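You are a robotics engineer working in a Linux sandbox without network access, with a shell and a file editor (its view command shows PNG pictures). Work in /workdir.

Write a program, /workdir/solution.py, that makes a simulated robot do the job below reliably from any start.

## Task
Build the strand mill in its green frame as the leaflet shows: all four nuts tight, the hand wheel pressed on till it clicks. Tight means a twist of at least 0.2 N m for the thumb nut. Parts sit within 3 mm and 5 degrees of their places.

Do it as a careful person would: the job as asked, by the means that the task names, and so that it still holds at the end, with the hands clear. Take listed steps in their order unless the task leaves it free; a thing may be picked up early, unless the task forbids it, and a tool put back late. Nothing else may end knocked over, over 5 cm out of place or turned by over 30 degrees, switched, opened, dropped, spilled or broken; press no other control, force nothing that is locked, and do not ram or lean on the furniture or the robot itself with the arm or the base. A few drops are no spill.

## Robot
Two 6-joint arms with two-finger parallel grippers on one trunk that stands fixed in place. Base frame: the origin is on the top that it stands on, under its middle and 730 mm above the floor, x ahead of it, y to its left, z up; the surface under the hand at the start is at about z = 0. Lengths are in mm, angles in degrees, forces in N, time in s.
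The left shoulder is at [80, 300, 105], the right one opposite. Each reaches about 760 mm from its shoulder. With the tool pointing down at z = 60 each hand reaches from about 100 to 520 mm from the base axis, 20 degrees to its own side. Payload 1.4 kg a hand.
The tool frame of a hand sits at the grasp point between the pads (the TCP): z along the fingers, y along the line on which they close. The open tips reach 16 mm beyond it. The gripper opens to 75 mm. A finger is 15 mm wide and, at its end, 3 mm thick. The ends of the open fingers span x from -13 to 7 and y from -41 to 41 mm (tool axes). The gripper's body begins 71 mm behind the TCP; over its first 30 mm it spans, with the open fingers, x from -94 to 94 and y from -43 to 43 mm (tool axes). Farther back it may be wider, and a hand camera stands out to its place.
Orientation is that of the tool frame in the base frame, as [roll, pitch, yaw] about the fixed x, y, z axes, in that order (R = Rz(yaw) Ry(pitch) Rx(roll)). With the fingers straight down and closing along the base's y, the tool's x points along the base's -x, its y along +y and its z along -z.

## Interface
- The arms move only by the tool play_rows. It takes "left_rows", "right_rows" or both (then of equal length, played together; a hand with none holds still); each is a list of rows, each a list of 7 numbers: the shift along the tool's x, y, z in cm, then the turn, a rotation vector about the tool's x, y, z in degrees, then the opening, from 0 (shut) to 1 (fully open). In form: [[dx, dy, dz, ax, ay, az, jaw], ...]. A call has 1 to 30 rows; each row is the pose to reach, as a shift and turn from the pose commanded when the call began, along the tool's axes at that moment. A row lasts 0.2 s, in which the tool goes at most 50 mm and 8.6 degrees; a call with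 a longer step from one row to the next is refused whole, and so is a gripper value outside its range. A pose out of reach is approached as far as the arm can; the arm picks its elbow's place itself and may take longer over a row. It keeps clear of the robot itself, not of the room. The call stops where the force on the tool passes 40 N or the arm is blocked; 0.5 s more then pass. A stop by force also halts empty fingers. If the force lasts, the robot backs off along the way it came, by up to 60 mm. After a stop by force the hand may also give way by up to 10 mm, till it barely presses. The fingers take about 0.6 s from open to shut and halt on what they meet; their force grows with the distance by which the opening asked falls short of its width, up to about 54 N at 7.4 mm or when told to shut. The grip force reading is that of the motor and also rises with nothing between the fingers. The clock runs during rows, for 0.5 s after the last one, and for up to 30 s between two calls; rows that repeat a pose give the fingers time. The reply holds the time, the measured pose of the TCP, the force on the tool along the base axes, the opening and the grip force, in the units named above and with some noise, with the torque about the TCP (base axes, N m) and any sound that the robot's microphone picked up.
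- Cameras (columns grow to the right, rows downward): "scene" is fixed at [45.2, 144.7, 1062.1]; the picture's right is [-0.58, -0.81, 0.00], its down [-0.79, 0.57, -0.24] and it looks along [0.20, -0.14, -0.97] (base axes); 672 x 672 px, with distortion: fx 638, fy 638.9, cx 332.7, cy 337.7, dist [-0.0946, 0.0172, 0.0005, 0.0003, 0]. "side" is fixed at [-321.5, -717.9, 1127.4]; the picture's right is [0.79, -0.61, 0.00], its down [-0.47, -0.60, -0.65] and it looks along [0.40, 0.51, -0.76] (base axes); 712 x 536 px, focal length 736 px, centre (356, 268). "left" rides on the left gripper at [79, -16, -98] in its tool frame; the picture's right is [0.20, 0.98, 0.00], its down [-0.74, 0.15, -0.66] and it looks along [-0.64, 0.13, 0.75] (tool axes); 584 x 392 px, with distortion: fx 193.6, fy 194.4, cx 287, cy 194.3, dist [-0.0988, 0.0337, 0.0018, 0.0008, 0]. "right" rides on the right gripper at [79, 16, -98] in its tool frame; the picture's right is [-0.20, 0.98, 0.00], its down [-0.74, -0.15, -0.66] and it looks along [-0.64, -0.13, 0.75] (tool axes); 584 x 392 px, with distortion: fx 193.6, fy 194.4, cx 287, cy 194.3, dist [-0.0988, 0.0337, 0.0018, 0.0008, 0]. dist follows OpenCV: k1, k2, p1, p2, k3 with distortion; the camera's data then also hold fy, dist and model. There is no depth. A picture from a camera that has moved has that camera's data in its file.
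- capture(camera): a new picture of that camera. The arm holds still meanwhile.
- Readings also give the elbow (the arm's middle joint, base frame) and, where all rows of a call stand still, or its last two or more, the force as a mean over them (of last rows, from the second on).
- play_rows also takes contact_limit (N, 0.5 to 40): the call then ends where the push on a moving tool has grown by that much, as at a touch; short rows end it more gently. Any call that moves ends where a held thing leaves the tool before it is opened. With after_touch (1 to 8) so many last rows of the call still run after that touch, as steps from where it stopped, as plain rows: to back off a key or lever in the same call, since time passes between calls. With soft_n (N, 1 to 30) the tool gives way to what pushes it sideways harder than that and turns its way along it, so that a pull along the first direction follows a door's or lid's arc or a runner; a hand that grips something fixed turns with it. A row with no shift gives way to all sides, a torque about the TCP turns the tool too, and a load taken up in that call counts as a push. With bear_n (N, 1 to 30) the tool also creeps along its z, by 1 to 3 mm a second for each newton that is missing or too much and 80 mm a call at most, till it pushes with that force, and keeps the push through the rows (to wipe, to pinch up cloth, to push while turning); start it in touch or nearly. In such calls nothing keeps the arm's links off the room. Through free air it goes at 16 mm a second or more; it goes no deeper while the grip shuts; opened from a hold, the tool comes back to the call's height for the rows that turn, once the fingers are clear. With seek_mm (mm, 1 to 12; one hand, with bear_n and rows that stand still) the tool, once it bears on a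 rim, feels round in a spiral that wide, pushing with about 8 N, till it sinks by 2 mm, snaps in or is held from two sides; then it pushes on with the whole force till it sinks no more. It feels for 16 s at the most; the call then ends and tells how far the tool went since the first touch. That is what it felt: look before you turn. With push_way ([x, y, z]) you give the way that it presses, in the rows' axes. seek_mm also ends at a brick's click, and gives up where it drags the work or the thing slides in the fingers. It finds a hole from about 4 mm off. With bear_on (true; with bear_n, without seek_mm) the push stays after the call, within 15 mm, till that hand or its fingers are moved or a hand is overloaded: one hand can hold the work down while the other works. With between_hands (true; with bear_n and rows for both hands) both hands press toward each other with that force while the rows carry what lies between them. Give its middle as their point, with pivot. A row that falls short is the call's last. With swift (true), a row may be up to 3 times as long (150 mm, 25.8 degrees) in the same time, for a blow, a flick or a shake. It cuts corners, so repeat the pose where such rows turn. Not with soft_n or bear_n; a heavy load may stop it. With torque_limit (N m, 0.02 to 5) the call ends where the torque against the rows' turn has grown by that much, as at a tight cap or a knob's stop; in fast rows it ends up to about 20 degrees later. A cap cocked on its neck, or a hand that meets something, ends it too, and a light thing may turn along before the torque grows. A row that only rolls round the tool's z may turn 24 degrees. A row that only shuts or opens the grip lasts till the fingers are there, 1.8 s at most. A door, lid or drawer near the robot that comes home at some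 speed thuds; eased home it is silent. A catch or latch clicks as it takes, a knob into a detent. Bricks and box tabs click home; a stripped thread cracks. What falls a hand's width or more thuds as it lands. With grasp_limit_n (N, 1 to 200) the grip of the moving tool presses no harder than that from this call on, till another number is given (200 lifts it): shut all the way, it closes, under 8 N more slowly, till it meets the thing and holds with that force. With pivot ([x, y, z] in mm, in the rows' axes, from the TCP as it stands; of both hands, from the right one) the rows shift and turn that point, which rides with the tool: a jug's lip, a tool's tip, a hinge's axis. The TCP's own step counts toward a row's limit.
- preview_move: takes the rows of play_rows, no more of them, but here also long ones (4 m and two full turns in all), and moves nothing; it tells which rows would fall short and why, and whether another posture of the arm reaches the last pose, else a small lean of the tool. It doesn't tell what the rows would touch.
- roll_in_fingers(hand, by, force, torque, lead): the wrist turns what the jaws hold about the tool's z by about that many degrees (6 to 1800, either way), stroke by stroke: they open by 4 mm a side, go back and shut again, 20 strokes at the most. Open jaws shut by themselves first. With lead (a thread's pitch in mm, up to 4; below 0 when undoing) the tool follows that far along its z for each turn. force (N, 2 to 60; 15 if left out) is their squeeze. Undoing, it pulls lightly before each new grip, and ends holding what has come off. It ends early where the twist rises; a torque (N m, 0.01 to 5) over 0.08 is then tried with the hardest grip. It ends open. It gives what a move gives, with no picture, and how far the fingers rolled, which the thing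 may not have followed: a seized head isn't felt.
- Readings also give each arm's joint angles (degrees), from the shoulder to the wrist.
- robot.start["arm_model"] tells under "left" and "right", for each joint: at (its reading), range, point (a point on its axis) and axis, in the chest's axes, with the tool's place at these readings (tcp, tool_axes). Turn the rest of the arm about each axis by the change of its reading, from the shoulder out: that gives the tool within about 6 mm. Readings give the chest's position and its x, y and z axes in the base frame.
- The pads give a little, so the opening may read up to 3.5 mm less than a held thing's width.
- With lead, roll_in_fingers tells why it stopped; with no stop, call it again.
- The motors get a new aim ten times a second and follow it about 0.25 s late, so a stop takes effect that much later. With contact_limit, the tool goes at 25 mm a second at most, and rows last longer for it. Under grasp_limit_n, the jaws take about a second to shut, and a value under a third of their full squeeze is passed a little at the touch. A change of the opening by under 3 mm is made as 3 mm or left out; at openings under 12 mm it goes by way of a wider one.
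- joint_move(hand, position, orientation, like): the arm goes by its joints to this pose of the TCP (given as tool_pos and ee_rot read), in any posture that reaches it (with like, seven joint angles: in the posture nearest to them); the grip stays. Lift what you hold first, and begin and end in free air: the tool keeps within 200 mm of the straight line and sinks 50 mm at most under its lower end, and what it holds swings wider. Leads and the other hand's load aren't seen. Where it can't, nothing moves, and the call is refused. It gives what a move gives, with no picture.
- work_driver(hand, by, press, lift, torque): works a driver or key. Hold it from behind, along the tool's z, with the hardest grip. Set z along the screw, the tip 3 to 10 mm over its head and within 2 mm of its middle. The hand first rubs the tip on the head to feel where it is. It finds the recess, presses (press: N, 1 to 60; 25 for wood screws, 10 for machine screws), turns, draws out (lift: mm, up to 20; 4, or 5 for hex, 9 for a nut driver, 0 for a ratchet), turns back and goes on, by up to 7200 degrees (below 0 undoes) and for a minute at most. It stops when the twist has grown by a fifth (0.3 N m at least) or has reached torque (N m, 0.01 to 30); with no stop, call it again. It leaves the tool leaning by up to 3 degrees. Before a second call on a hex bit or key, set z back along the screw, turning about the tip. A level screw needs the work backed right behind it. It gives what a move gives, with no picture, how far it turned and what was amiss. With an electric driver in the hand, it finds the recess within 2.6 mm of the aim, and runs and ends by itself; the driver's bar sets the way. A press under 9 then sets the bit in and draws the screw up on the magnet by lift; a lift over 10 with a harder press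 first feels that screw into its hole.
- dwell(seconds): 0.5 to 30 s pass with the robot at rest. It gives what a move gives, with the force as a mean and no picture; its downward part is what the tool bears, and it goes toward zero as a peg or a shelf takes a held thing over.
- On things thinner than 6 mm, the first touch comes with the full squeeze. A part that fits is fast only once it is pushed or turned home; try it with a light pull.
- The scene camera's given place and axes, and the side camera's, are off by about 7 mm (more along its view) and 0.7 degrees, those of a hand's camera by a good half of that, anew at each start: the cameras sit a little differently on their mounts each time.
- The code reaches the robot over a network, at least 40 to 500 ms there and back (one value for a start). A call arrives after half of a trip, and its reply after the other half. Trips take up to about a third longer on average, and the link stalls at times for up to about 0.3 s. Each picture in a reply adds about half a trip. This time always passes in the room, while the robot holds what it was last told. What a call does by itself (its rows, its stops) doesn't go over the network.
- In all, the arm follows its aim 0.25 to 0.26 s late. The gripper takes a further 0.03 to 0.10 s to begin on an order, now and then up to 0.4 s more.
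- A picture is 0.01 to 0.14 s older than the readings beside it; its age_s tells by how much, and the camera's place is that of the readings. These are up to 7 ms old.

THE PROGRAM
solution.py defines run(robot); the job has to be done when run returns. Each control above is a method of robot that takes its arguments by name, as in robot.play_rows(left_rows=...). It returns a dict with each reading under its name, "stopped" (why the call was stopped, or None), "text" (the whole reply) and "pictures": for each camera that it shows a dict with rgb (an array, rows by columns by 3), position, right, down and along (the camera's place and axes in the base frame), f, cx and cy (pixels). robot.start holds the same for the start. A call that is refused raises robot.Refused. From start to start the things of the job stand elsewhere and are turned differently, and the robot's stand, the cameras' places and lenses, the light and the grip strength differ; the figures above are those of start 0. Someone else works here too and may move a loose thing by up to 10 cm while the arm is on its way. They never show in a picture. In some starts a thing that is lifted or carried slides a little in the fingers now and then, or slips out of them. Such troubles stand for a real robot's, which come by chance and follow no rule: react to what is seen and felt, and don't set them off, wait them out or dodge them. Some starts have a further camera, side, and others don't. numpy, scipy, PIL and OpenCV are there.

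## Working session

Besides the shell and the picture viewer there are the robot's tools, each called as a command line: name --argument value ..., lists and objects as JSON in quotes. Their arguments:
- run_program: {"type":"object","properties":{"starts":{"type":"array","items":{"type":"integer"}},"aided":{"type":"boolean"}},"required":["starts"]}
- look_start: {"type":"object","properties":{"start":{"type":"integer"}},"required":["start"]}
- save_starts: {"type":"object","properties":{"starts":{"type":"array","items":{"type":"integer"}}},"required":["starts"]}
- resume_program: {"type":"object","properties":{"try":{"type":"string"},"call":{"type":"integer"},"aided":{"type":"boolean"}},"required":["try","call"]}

Start 0 reads:
time_s: 0.0
left_tool_pos: [398.9, 297.4, 125.6]
left_ee_rot: [-179.8, 0.3, -179.7]
left_ft_force: [-0.5, -0.4, -0.3]
left_wrist_torque: [0.01, -0.06, 0.0]
left_finger_gap: 75.0
left_finger_force: 0.1
left_joint angles: [0.2, 24.7, 0.0, 74.2, 80.8, 89.8, 0.5]
left_elbow: [190.1, 299.0, 345.0]
right_tool_pos: [398.5, -297.2, 130.9]
right_ee_rot: [179.7, 0.3, 179.7]
right_ft_force: [0.1, -0.5, -0.4]
right_wrist_torque: [0.03, -0.02, -0.02]
right_finger_gap: 75.0
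right_finger_force: 0.0
right_joint angles: [0.2, 24.8, 0.0, 72.8, 82.1, 89.7, 0.5]
right_elbow: [191.0, -298.9, 345.0]
chest position: [0.0, -0.1, 104.9]
chest axes: [[1.0, 0.0, 0.0], [0.0, 1.0, 0.0], [0.0, 0.0, 1.0]]
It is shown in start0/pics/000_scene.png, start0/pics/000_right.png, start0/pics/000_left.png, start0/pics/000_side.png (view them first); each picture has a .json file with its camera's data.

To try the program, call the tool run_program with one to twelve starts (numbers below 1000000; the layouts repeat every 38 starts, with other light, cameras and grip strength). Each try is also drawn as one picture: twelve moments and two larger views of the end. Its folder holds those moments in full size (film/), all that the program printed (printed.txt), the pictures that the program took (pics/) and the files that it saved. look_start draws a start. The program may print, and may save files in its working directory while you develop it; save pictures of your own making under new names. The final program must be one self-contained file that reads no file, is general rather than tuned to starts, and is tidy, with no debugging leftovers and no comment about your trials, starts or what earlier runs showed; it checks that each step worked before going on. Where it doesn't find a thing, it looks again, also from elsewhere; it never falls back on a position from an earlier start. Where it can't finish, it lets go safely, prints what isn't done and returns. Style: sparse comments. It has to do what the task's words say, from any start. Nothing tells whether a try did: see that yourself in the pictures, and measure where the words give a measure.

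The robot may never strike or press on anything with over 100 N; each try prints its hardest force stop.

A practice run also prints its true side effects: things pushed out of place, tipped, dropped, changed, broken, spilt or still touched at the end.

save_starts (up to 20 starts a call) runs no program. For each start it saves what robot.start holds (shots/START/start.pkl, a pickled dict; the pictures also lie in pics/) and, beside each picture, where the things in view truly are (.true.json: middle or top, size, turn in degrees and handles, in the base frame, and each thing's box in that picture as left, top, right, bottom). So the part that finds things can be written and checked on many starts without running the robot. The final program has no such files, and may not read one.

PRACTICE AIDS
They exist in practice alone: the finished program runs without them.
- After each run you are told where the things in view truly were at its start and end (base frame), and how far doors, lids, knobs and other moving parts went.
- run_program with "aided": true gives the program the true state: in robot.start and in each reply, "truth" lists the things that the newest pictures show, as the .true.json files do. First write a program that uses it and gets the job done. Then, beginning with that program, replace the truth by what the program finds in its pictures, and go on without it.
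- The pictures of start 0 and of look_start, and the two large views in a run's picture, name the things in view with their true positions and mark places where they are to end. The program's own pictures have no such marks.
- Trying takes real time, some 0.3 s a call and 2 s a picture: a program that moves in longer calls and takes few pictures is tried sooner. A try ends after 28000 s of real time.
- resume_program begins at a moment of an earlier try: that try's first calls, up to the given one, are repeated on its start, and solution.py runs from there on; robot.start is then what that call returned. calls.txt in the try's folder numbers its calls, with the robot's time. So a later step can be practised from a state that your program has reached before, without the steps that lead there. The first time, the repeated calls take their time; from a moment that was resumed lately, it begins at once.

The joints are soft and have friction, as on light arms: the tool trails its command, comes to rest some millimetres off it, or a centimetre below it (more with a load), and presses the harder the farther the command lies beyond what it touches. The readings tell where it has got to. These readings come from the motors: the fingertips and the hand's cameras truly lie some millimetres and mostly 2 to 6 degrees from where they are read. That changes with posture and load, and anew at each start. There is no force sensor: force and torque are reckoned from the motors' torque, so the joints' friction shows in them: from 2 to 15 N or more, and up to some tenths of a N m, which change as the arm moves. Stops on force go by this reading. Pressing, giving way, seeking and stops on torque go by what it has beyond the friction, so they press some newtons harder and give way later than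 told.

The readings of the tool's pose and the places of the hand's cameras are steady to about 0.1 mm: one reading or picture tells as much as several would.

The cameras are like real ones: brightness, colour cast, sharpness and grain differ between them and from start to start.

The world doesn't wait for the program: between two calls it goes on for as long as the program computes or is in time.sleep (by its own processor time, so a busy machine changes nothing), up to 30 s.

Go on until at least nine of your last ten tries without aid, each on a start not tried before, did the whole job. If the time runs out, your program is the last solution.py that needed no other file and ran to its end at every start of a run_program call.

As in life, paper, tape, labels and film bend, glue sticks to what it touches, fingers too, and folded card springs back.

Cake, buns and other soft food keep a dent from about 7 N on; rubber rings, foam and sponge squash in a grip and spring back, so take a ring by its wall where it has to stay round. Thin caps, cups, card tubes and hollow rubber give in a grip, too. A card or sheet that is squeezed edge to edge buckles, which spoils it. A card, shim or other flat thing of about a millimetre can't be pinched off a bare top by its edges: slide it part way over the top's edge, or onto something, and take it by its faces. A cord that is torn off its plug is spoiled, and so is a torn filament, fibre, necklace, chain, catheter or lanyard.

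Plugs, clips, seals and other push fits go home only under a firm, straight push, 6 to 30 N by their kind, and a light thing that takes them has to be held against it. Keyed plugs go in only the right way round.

```bash
cd /workdir; ls -laR . | head -50; cat start0/pics/*.json | head -150; nproc; free -g; python3 -c "import cv2, numpy, scipy; print(cv2.__version__, numpy.__version__, scipy.__version__)"
```

```text
.:
total 16
drwxr-xr-x  4 agent agent 4096 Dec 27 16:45 .
drwxr-xr-x 22 root  root  4096 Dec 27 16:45 ..
drwxr-xr-x  2 agent agent 4096 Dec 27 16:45 pics
drwxr-xr-x  3 agent agent 4096 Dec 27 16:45 start0

./pics:
total 8
drwxr-xr-x 2 agent agent 4096 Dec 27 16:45 .
drwxr-xr-x 4 agent agent 4096 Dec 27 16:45 ..

./start0:
total 12
drwxr-xr-x 3 agent agent 4096 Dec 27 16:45 .
drwxr-xr-x 4 agent agent 4096 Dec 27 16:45 ..
drwxr-xr-x 2 agent agent 4096 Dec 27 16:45 pics

./start0/pics:
total 1680
drwxr-xr-x 2 agent agent   4096 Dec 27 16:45 .
drwxr-xr-x 3 agent agent   4096 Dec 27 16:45 ..
-rw-r--r-- 1 agent agent    272 Jan  1  1970 000_left.json
-rw-r--r-- 1 agent agent 285535 Jan  1  1970 000_left.png
-rw-r--r-- 1 agent agent    273 Jan  1  1970 000_right.json
-rw-r--r-- 1 agent agent 263573 Jan  1  1970 000_right.png
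-rw-r--r-- 1 agent agent    273 Jan  1  1970 000_scene.json
-rw-r--r-- 1 agent agent 578641 Jan  1  1970 000_scene.png
-rw-r--r-- 1 agent agent    198 Jan  1  1970 000_side.json
-rw-r--r-- 1 agent agent 560362 Jan  1  1970 000_side.png
{"position": [320.2, 280.9, 223.6], "right": [-0.2067, 0.9784, -0.005], "down": [0.7351, 0.1586, 0.6592], "along": [0.6457, 0.1326, -0.7519], "f": 193.6, "cx": 287.0, "cy": 194.3, "fy": 194.4, "dist": [-0.0988, 0.0337, 0.0018, 0.0008, 0], "model": "radial", "age_s": 0.09}{"position": [319.6, -281.3, 229.1], "right": [0.2085, 0.978, 0.006], "down": [0.7351, -0.1607, 0.6587], "along": [0.6451, -0.1329, -0.7525], "f": 193.6, "cx": 287.0, "cy": 194.3, "fy": 194.4, "dist": [-0.0988, 0.0337, 0.0018, 0.0008, 0], "model": "radial", "age_s": 0.074}{"position": [45.2, 144.7, 1062.1], "right": [-0.5838, -0.8119, 0.0], "down": [-0.788, 0.5666, -0.2409], "along": [0.1956, -0.1406, -0.9706], "f": 638.0, "cx": 332.7, "cy": 337.7, "fy": 638.9, "dist": [-0.0946, 0.0172, 0.0005, 0.0003, 0], "model": "radial", "age_s": 0.082}{"position": [-321.5, -717.9, 1127.4], "right": [0.7915, -0.6111, 0.0], "down": [-0.4653, -0.6026, -0.6483], "along": [0.3962, 0.5132, -0.7614], "f": 736.3, "cx": 356.0, "cy": 268.0, "age_s": 0.097}2
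               total        used        free      shared  buff/cache   available
Mem:               3           0           3           0           0           3
Swap:              0           0           0
4.12.0 2.3.5 1.16.1
```

View /workdir/start0/pics/000_scene.png

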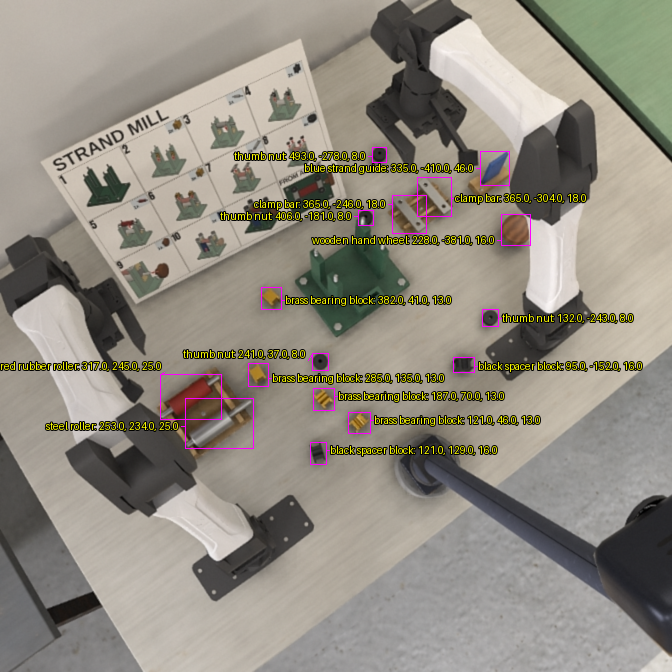

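View /workdir/start0/pics/000_right.png

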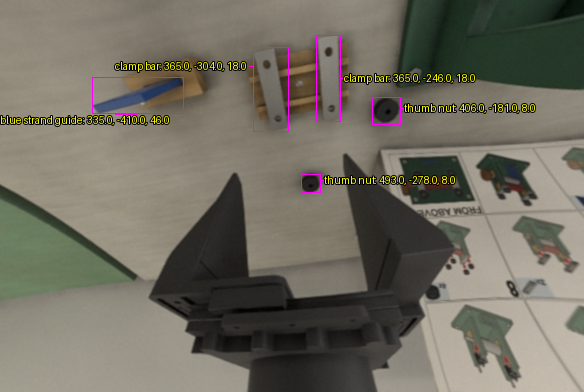

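View /workdir/start0/pics/000_left.png

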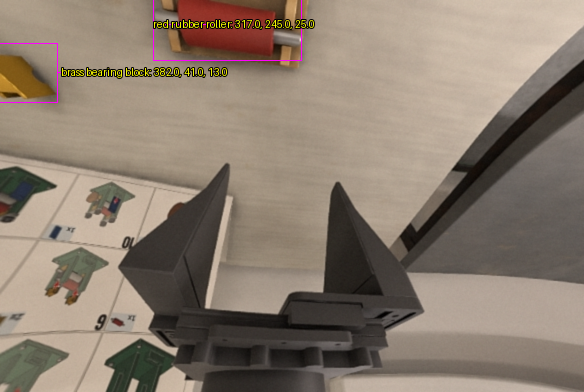

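View /workdir/start0/pics/000_side.png

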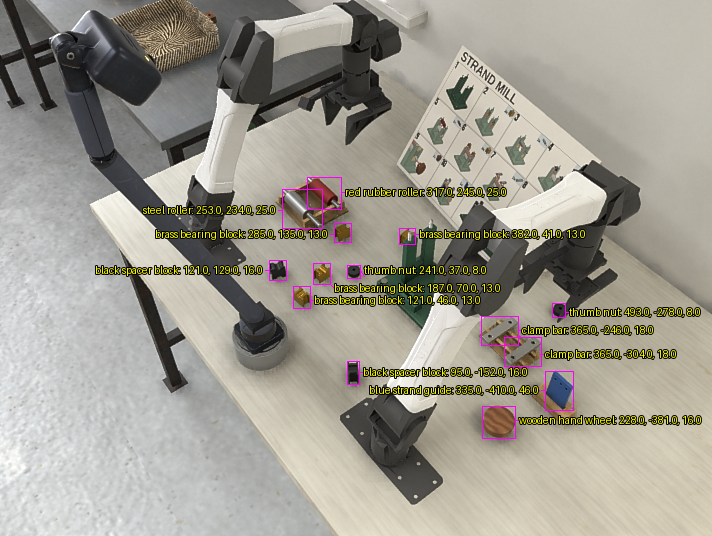

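save_starts --starts '[0,1,2,3,4,5,6,7,8,9,10,11,12,13,14,15,16,17,18,19]'

```text
shots/0: start.pkl, pics/000_scene.true.json, pics/000_right.true.json, pics/000_left.true.json, pics/000_side.true.json
shots/1: start.pkl, pics/000_scene.true.json, pics/000_right.true.json, pics/000_left.true.json, pics/000_side.true.json
shots/2: start.pkl, pics/000_scene.true.json, pics/000_right.true.json, pics/000_left.true.json, pics/000_side.true.json
shots/3: start.pkl, pics/000_scene.true.json, pics/000_right.true.json, pics/000_left.true.json, pics/000_side.true.json
shots/4: start.pkl, pics/000_scene.true.json, pics/000_right.true.json, pics/000_left.true.json, pics/000_side.true.json
shots/5: start.pkl, pics/000_scene.true.json, pics/000_right.true.json, pics/000_left.true.json, pics/000_side.true.json
shots/6: start.pkl, pics/000_scene.true.json, pics/000_right.true.json, pics/000_left.true.json, pics/000_side.true.json
shots/7: start.pkl, pics/000_scene.true.json, pics/000_right.true.json, pics/000_left.true.json, pics/000_side.true.json
shots/8: start.pkl, pics/000_scene.true.json, pics/000_right.true.json, pics/000_left.true.json, pics/000_side.true.json
shots/9: start.pkl, pics/000_scene.true.json, pics/000_right.true.json, pics/000_left.true.json, pics/000_side.true.json
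shots/10: start.pkl, pics/000_scene.true.json, pics/000_right.true.json, pics/000_left.true.json, pics/000_side.true.json
shots/11: start.pkl, pics/000_scene.true.json, pics/000_right.true.json, pics/000_left.true.json, pics/000_side.true.json
shots/12: start.pkl, pics/000_scene.true.json, pics/000_right.true.json, pics/000_left.true.json, pics/000_side.true.json
shots/13: start.pkl, pics/000_scene.true.json, pics/000_right.true.json, pics/000_left.true.json, pics/000_side.true.json
shots/14: start.pkl, pics/000_scene.true.json, pics/000_right.true.json, pics/000_left.true.json, pics/000_side.true.json
shots/15: start.pkl, pics/000_scene.true.json, pics/000_right.true.json, pics/000_left.true.json, pics/000_side.true.json
start 16: the simulator could not run this start; take another
shots/17: start.pkl, pics/000_scene.true.json, pics/000_right.true.json, pics/000_left.true.json, pics/000_side.true.json
shots/18: start.pkl, pics/000_scene.true.json, pics/000_right.true.json, pics/000_left.true.json, pics/000_side.true.json
shots/19: start.pkl, pics/000_scene.true.json, pics/000_right.true.json, pics/000_left.true.json, pics/000_side.true.json
```

```bash
cd /workdir; ls -R shots | head -40; cat shots/0/pics/*scene.true.json
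```

```text
shots:
0
1
10
11
12
13
14
15
17
18
19
2
3
4
5
6
7
8
9

shots/0:
pics
start.pkl

shots/0/pics:
000_left.json
000_left.png
000_left.true.json
000_right.json
000_right.png
000_right.true.json
000_scene.json
000_scene.png
000_scene.true.json
000_side.json
000_side.png
000_side.true.json

shots/1:
{"time_s": 0.0, "things": [{"name": "brass bearing block", "centre": [187.0, 70.0, 13.0], "size": [19.0, 29.0, 26.0], "yaw": -85.0, "tilt": 0, "foot_top_z": [0.0, 26.0], "box": [313, 388, 334, 410]}, {"name": "black spacer block", "centre": [121.0, 129.0, 16.0], "size": [19.0, 29.0, 31.0], "yaw": -109.0, "tilt": 0, "foot_top_z": [0.0, 31.0], "box": [310, 442, 326, 464]}, {"name": "brass bearing block", "centre": [382.0, 41.0, 13.0], "size": [19.0, 29.0, 26.0], "yaw": -79.0, "tilt": 180, "foot_top_z": [0.0, 26.0], "box": [261, 287, 281, 309]}, {"name": "brass bearing block", "centre": [121.0, 46.0, 13.0], "size": [19.0, 29.0, 26.0], "yaw": 6.0, "tilt": 0, "foot_top_z": [0.0, 26.0], "box": [348, 412, 370, 433]}, {"name": "black spacer block", "centre": [95.0, -152.0, 16.0], "size": [19.0, 29.0, 31.0], "yaw": 145.0, "tilt": 0, "foot_top_z": [0.0, 31.0], "box": [453, 357, 474, 372]}, {"name": "brass bearing block", "centre": [285.0, 135.0, 13.0], "size": [19.0, 29.0, 26.0], "yaw": -94.0, "tilt": 180, "foot_top_z": [0.0, 26.0], "box": [248, 363, 268, 386]}, {"name": "steel roller", "centre": [253.0, 234.0, 25.0], "size": [30.0, 30.0, 135.0], "yaw": 0.0, "tilt": 90, "foot_top_z": [7.0, 43.0], "box": [185, 398, 253, 448]}, {"name": "red rubber roller", "centre": [317.0, 245.0, 25.0], "size": [30.0, 30.0, 114.0], "yaw": 0.0, "tilt": 90, "foot_top_z": [7.0, 43.0], "box": [160, 374, 221, 419]}, {"name": "clamp bar", "centre": [365.0, -246.0, 18.0], "size": [18.0, 76.0, 8.0], "yaw":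 -90.0, "tilt": 0, "foot_top_z": [14.0, 22.0], "box": [392, 195, 426, 233]}, {"name": "clamp bar", "centre": [365.0, -304.0, 18.0], "size": [18.0, 76.0, 8.0], "yaw": -90.0, "tilt": 0, "foot_top_z": [14.0, 22.0], "box": [417, 177, 451, 216]}, {"name": "blue strand guide", "centre": [335.0, -410.0, 46.0], "size": [40.0, 6.0, 82.0], "yaw": -90.0, "tilt": 0, "foot_top_z": [5.0, 87.0], "box": [480, 151, 509, 185]}, {"name": "thumb nut", "centre": [493.0, -278.0, 8.0], "size": [26.0, 26.0, 16.0], "yaw": 157.0, "tilt": 0, "foot_top_z": [0.0, 16.0], "box": [372, 147, 386, 162]}, {"name": "thumb nut", "centre": [406.0, -181.0, 8.0], "size": [26.0, 26.0, 16.0], "yaw": -20.0, "tilt": 0, "foot_top_z": [0.0, 16.0], "box": [358, 210, 373, 225]}, {"name": "thumb nut", "centre": [241.0, 37.0, 8.0], "size": [26.0, 26.0, 16.0], "yaw": 27.0, "tilt": 0, "foot_top_z": [0.0, 16.0], "box": [312, 353, 328, 370]}, {"name": "thumb nut", "centre": [132.0, -243.0, 8.0], "size": [26.0, 26.0, 16.0], "yaw": 78.0, "tilt": 0, "foot_top_z": [0.0, 16.0], "box": [482, 309, 498, 326]}, {"name": "wooden hand wheel", "centre": [228.0, -381.0, 16.0], "size": [54.0, 54.0, 32.0], "yaw": -35.0, "tilt": 0, "foot_top_z": [0.0, 32.0], "box": [501, 214, 530, 245]}]}
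```

save_starts --starts '[20,21,22,23,24,25,26,27,28,29,30,31,32,33,34,35,36,37,54,38]'

```text
shots/20: start.pkl, pics/000_scene.true.json, pics/000_right.true.json, pics/000_left.true.json, pics/000_side.true.json
shots/21: start.pkl, pics/000_scene.true.json, pics/000_right.true.json, pics/000_left.true.json, pics/000_side.true.json
shots/22: start.pkl, pics/000_scene.true.json, pics/000_right.true.json, pics/000_left.true.json, pics/000_side.true.json
shots/23: start.pkl, pics/000_scene.true.json, pics/000_right.true.json, pics/000_left.true.json, pics/000_side.true.json
shots/24: start.pkl, pics/000_scene.true.json, pics/000_right.true.json, pics/000_left.true.json, pics/000_side.true.json
shots/25: start.pkl, pics/000_scene.true.json, pics/000_right.true.json, pics/000_left.true.json, pics/000_side.true.json
shots/26: start.pkl, pics/000_scene.true.json, pics/000_right.true.json, pics/000_left.true.json, pics/000_side.true.json
shots/27: start.pkl, pics/000_scene.true.json, pics/000_right.true.json, pics/000_left.true.json, pics/000_side.true.json
shots/28: start.pkl, pics/000_scene.true.json, pics/000_right.true.json, pics/000_left.true.json, pics/000_side.true.json
shots/29: start.pkl, pics/000_scene.true.json, pics/000_right.true.json, pics/000_left.true.json, pics/000_side.true.json
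shots/30: start.pkl, pics/000_scene.true.json, pics/000_right.true.json, pics/000_left.true.json, pics/000_side.true.json
shots/31: start.pkl, pics/000_scene.true.json, pics/000_right.true.json, pics/000_left.true.json, pics/000_side.true.json
shots/32: start.pkl, pics/000_scene.true.json, pics/000_right.true.json, pics/000_left.true.json, pics/000_side.true.json
shots/33: start.pkl, pics/000_scene.true.json, pics/000_right.true.json, pics/000_left.true.json, pics/000_side.true.json
shots/34: start.pkl, pics/000_scene.true.json, pics/000_right.true.json, pics/000_left.true.json, pics/000_side.true.json
shots/35: start.pkl, pics/000_scene.true.json, pics/000_right.true.json, pics/000_left.true.json, pics/000_side.true.json
shots/36: start.pkl, pics/000_scene.true.json, pics/000_right.true.json, pics/000_left.true.json, pics/000_side.true.json
shots/37: start.pkl, pics/000_scene.true.json, pics/000_right.true.json, pics/000_left.true.json, pics/000_side.true.json
shots/54: start.pkl, pics/000_scene.true.json, pics/000_right.true.json, pics/000_left.true.json, pics/000_side.true.json
shots/38: start.pkl, pics/000_scene.true.json, pics/000_right.true.json, pics/000_left.true.json, pics/000_side.true.json
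```

```bash
cd /workdir; python3 -c "
import pickle, numpy as np
s=pickle.load(open('shots/0/start.pkl','rb'))
def show(d,ind=0):
    for k,v in d.items():
        if isinstance(v,dict):
            print(' '*ind+k); show(v,ind+2)
        elif isinstance(v,np.ndarray): print(' '*ind+k, v.shape)
        else: print(' '*ind+k, repr(v)[:1500])
show(s)
"
python3 -c "
import cv2, numpy as np
ims=[cv2.imread(f'/workdir/shots/{i}/pics/000_scene.png') for i in [0,1,2,3,4,5]]
print([i.shape for i in ims])
ims=[cv2.resize(i,(672,672)) for i in ims]
cv2.imwrite('/workdir/m1.png',np.vstack([np.hstack(ims[:3]),np.hstack(ims[3:])]))
"
```

```text
stopped None
text 'time_s: 0.0\nleft_tool_pos: [398.9, 297.4, 125.6]\nleft_ee_rot: [-179.8, 0.3, -179.7]\nleft_ft_force: [-0.5, -0.4, -0.3]\nleft_wrist_torque: [0.01, -0.06, 0.0]\nleft_finger_gap: 75.0\nleft_finger_force: 0.1\nleft_joint angles: [0.2, 24.7, 0.0, 74.2, 80.8, 89.8, 0.5]\nleft_elbow: [190.1, 299.0, 345.0]\nright_tool_pos: [398.5, -297.2, 130.9]\nright_ee_rot: [179.7, 0.3, 179.7]\nright_ft_force: [0.1, -0.5, -0.4]\nright_wrist_torque: [0.03, -0.02, -0.02]\nright_finger_gap: 75.0\nright_finger_force: 0.0\nright_joint angles: [0.2, 24.8, 0.0, 72.8, 82.1, 89.7, 0.5]\nright_elbow: [191.0, -298.9, 345.0]\nchest position: [0.0, -0.1, 104.9]\nchest axes: [[1.0, 0.0, 0.0], [0.0, 1.0, 0.0], [0.0, 0.0, 1.0]]'
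time_s 0.0
left_tool_pos [398.9, 297.4, 125.6]
left_ee_rot [-179.8, 0.3, -179.7]
left_ft_force [-0.5, -0.4, -0.3]
left_wrist_torque [0.01, -0.06, 0.0]
left_finger_gap 75.0
left_finger_force 0.1
left_joint angles [0.2, 24.7, 0.0, 74.2, 80.8, 89.8, 0.5]
left_elbow [190.1, 299.0, 345.0]
right_tool_pos [398.5, -297.2, 130.9]
right_ee_rot [179.7, 0.3, 179.7]
right_ft_force [0.1, -0.5, -0.4]
right_wrist_torque [0.03, -0.02, -0.02]
right_finger_gap 75.0
right_finger_force 0.0
right_joint angles [0.2, 24.8, 0.0, 72.8, 82.1, 89.7, 0.5]
right_elbow [191.0, -298.9, 345.0]
chest position [0.0, -0.1, 104.9]
chest axes [[1.0, 0.0, 0.0], [0.0, 1.0, 0.0], [0.0, 0.0, 1.0]]
pictures
  scene
    position (3,)
    right (3,)
    down (3,)
    along (3,)
    f 638.0
    cx 332.7
    cy 337.7
    fy 638.9
    dist (5,)
    model 'radial'
    age_s 0.082
    rgb (672, 672, 3)
  right
    position (3,)
    right (3,)
    down (3,)
    along (3,)
    f 193.6
    cx 287.0
    cy 194.3
    fy 194.4
    dist (5,)
    model 'radial'
    age_s 0.074
    rgb (392, 584, 3)
  left
    position (3,)
    right (3,)
    down (3,)
    along (3,)
    f 193.6
    cx 287.0
    cy 194.3
    fy 194.4
    dist (5,)
    model 'radial'
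    age_s 0.09
    rgb (392, 584, 3)
  side
    position (3,)
    right (3,)
    down (3,)
    along (3,)
    f 736.3
    cx 356.0
    cy 268.0
    age_s 0.097
    rgb (536, 712, 3)
arm_model
  left
    at [0.23, 24.7, 0.0, 74.24, 80.77, 89.76, 0.53]
    range [[-148.0, 173.0], [-88.0, 118.0], [0.0, 0.0], [2.0, 175.0], [-88.0, 88.0], [2.0, 178.0], [-118.0, 118.0]]
    point [[60.0, 300.0, -40.9], [80.0, 299.9, 0.0], [80.0, 299.9, 0.0], [190.3, 299.5, 239.9], [441.7, 298.4, 261.0], [481.6, 298.3, 187.2], [442.2, 298.3, 151.8]]
    axis [[0.0, 0.0, -1.0], [0.004, 1.0, 0.0], [0.0, 0.0, 0.0], [0.004, 1.0, 0.0], [0.004, 1.0, 0.0], [1.0, -0.004, 0.005], [-0.005, 0.0042, 1.0]]
    slides [False, False, False, False, False, False, False]
    tcp [398.9, 297.5, 20.5]
    tool_axes [[-1.0, -0.0053, -0.005], [-0.0052, 1.0, -0.0042], [0.005, -0.0042, -1.0]]
  right
    at [0.25, 24.81, 0.0, 72.84, 82.07, 89.71, 0.5]
    range [[-148.0, 173.0], [-88.0, 118.0], [0.0, 0.0], [2.0, 175.0], [-88.0, 88.0], [2.0, 178.0], [-118.0, 118.0]]
    point [[60.0, -300.0, -40.9], [80.0, -299.9, 0.0], [80.0, -299.9, 0.0], [190.8, -299.4, 239.7], [441.6, -298.3, 266.5], [481.5, -298.2, 192.7], [442.1, -298.2, 157.2]]
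    axis [[0.0, 0.0, 1.0], [-0.0043, 1.0, 0.0], [0.0, 0.0, 0.0], [-0.0043, 1.0, 0.0], [-0.0043, 1.0, 0.0], [-1.0, -0.0043, -0.0048], [0.0047, 0.0052, -1.0]]
    slides [False, False, False, False, False, False, False]
    tcp [398.7, -297.3, 26.0]
    tool_axes [[-1.0, 0.0045, -0.0047], [0.0045, 1.0, 0.0052], [0.0047, 0.0052, -1.0]]
[(672, 672, 3), (672, 672, 3), (672, 672, 3), (672, 672, 3), (672, 672, 3), (672, 672, 3)]
```

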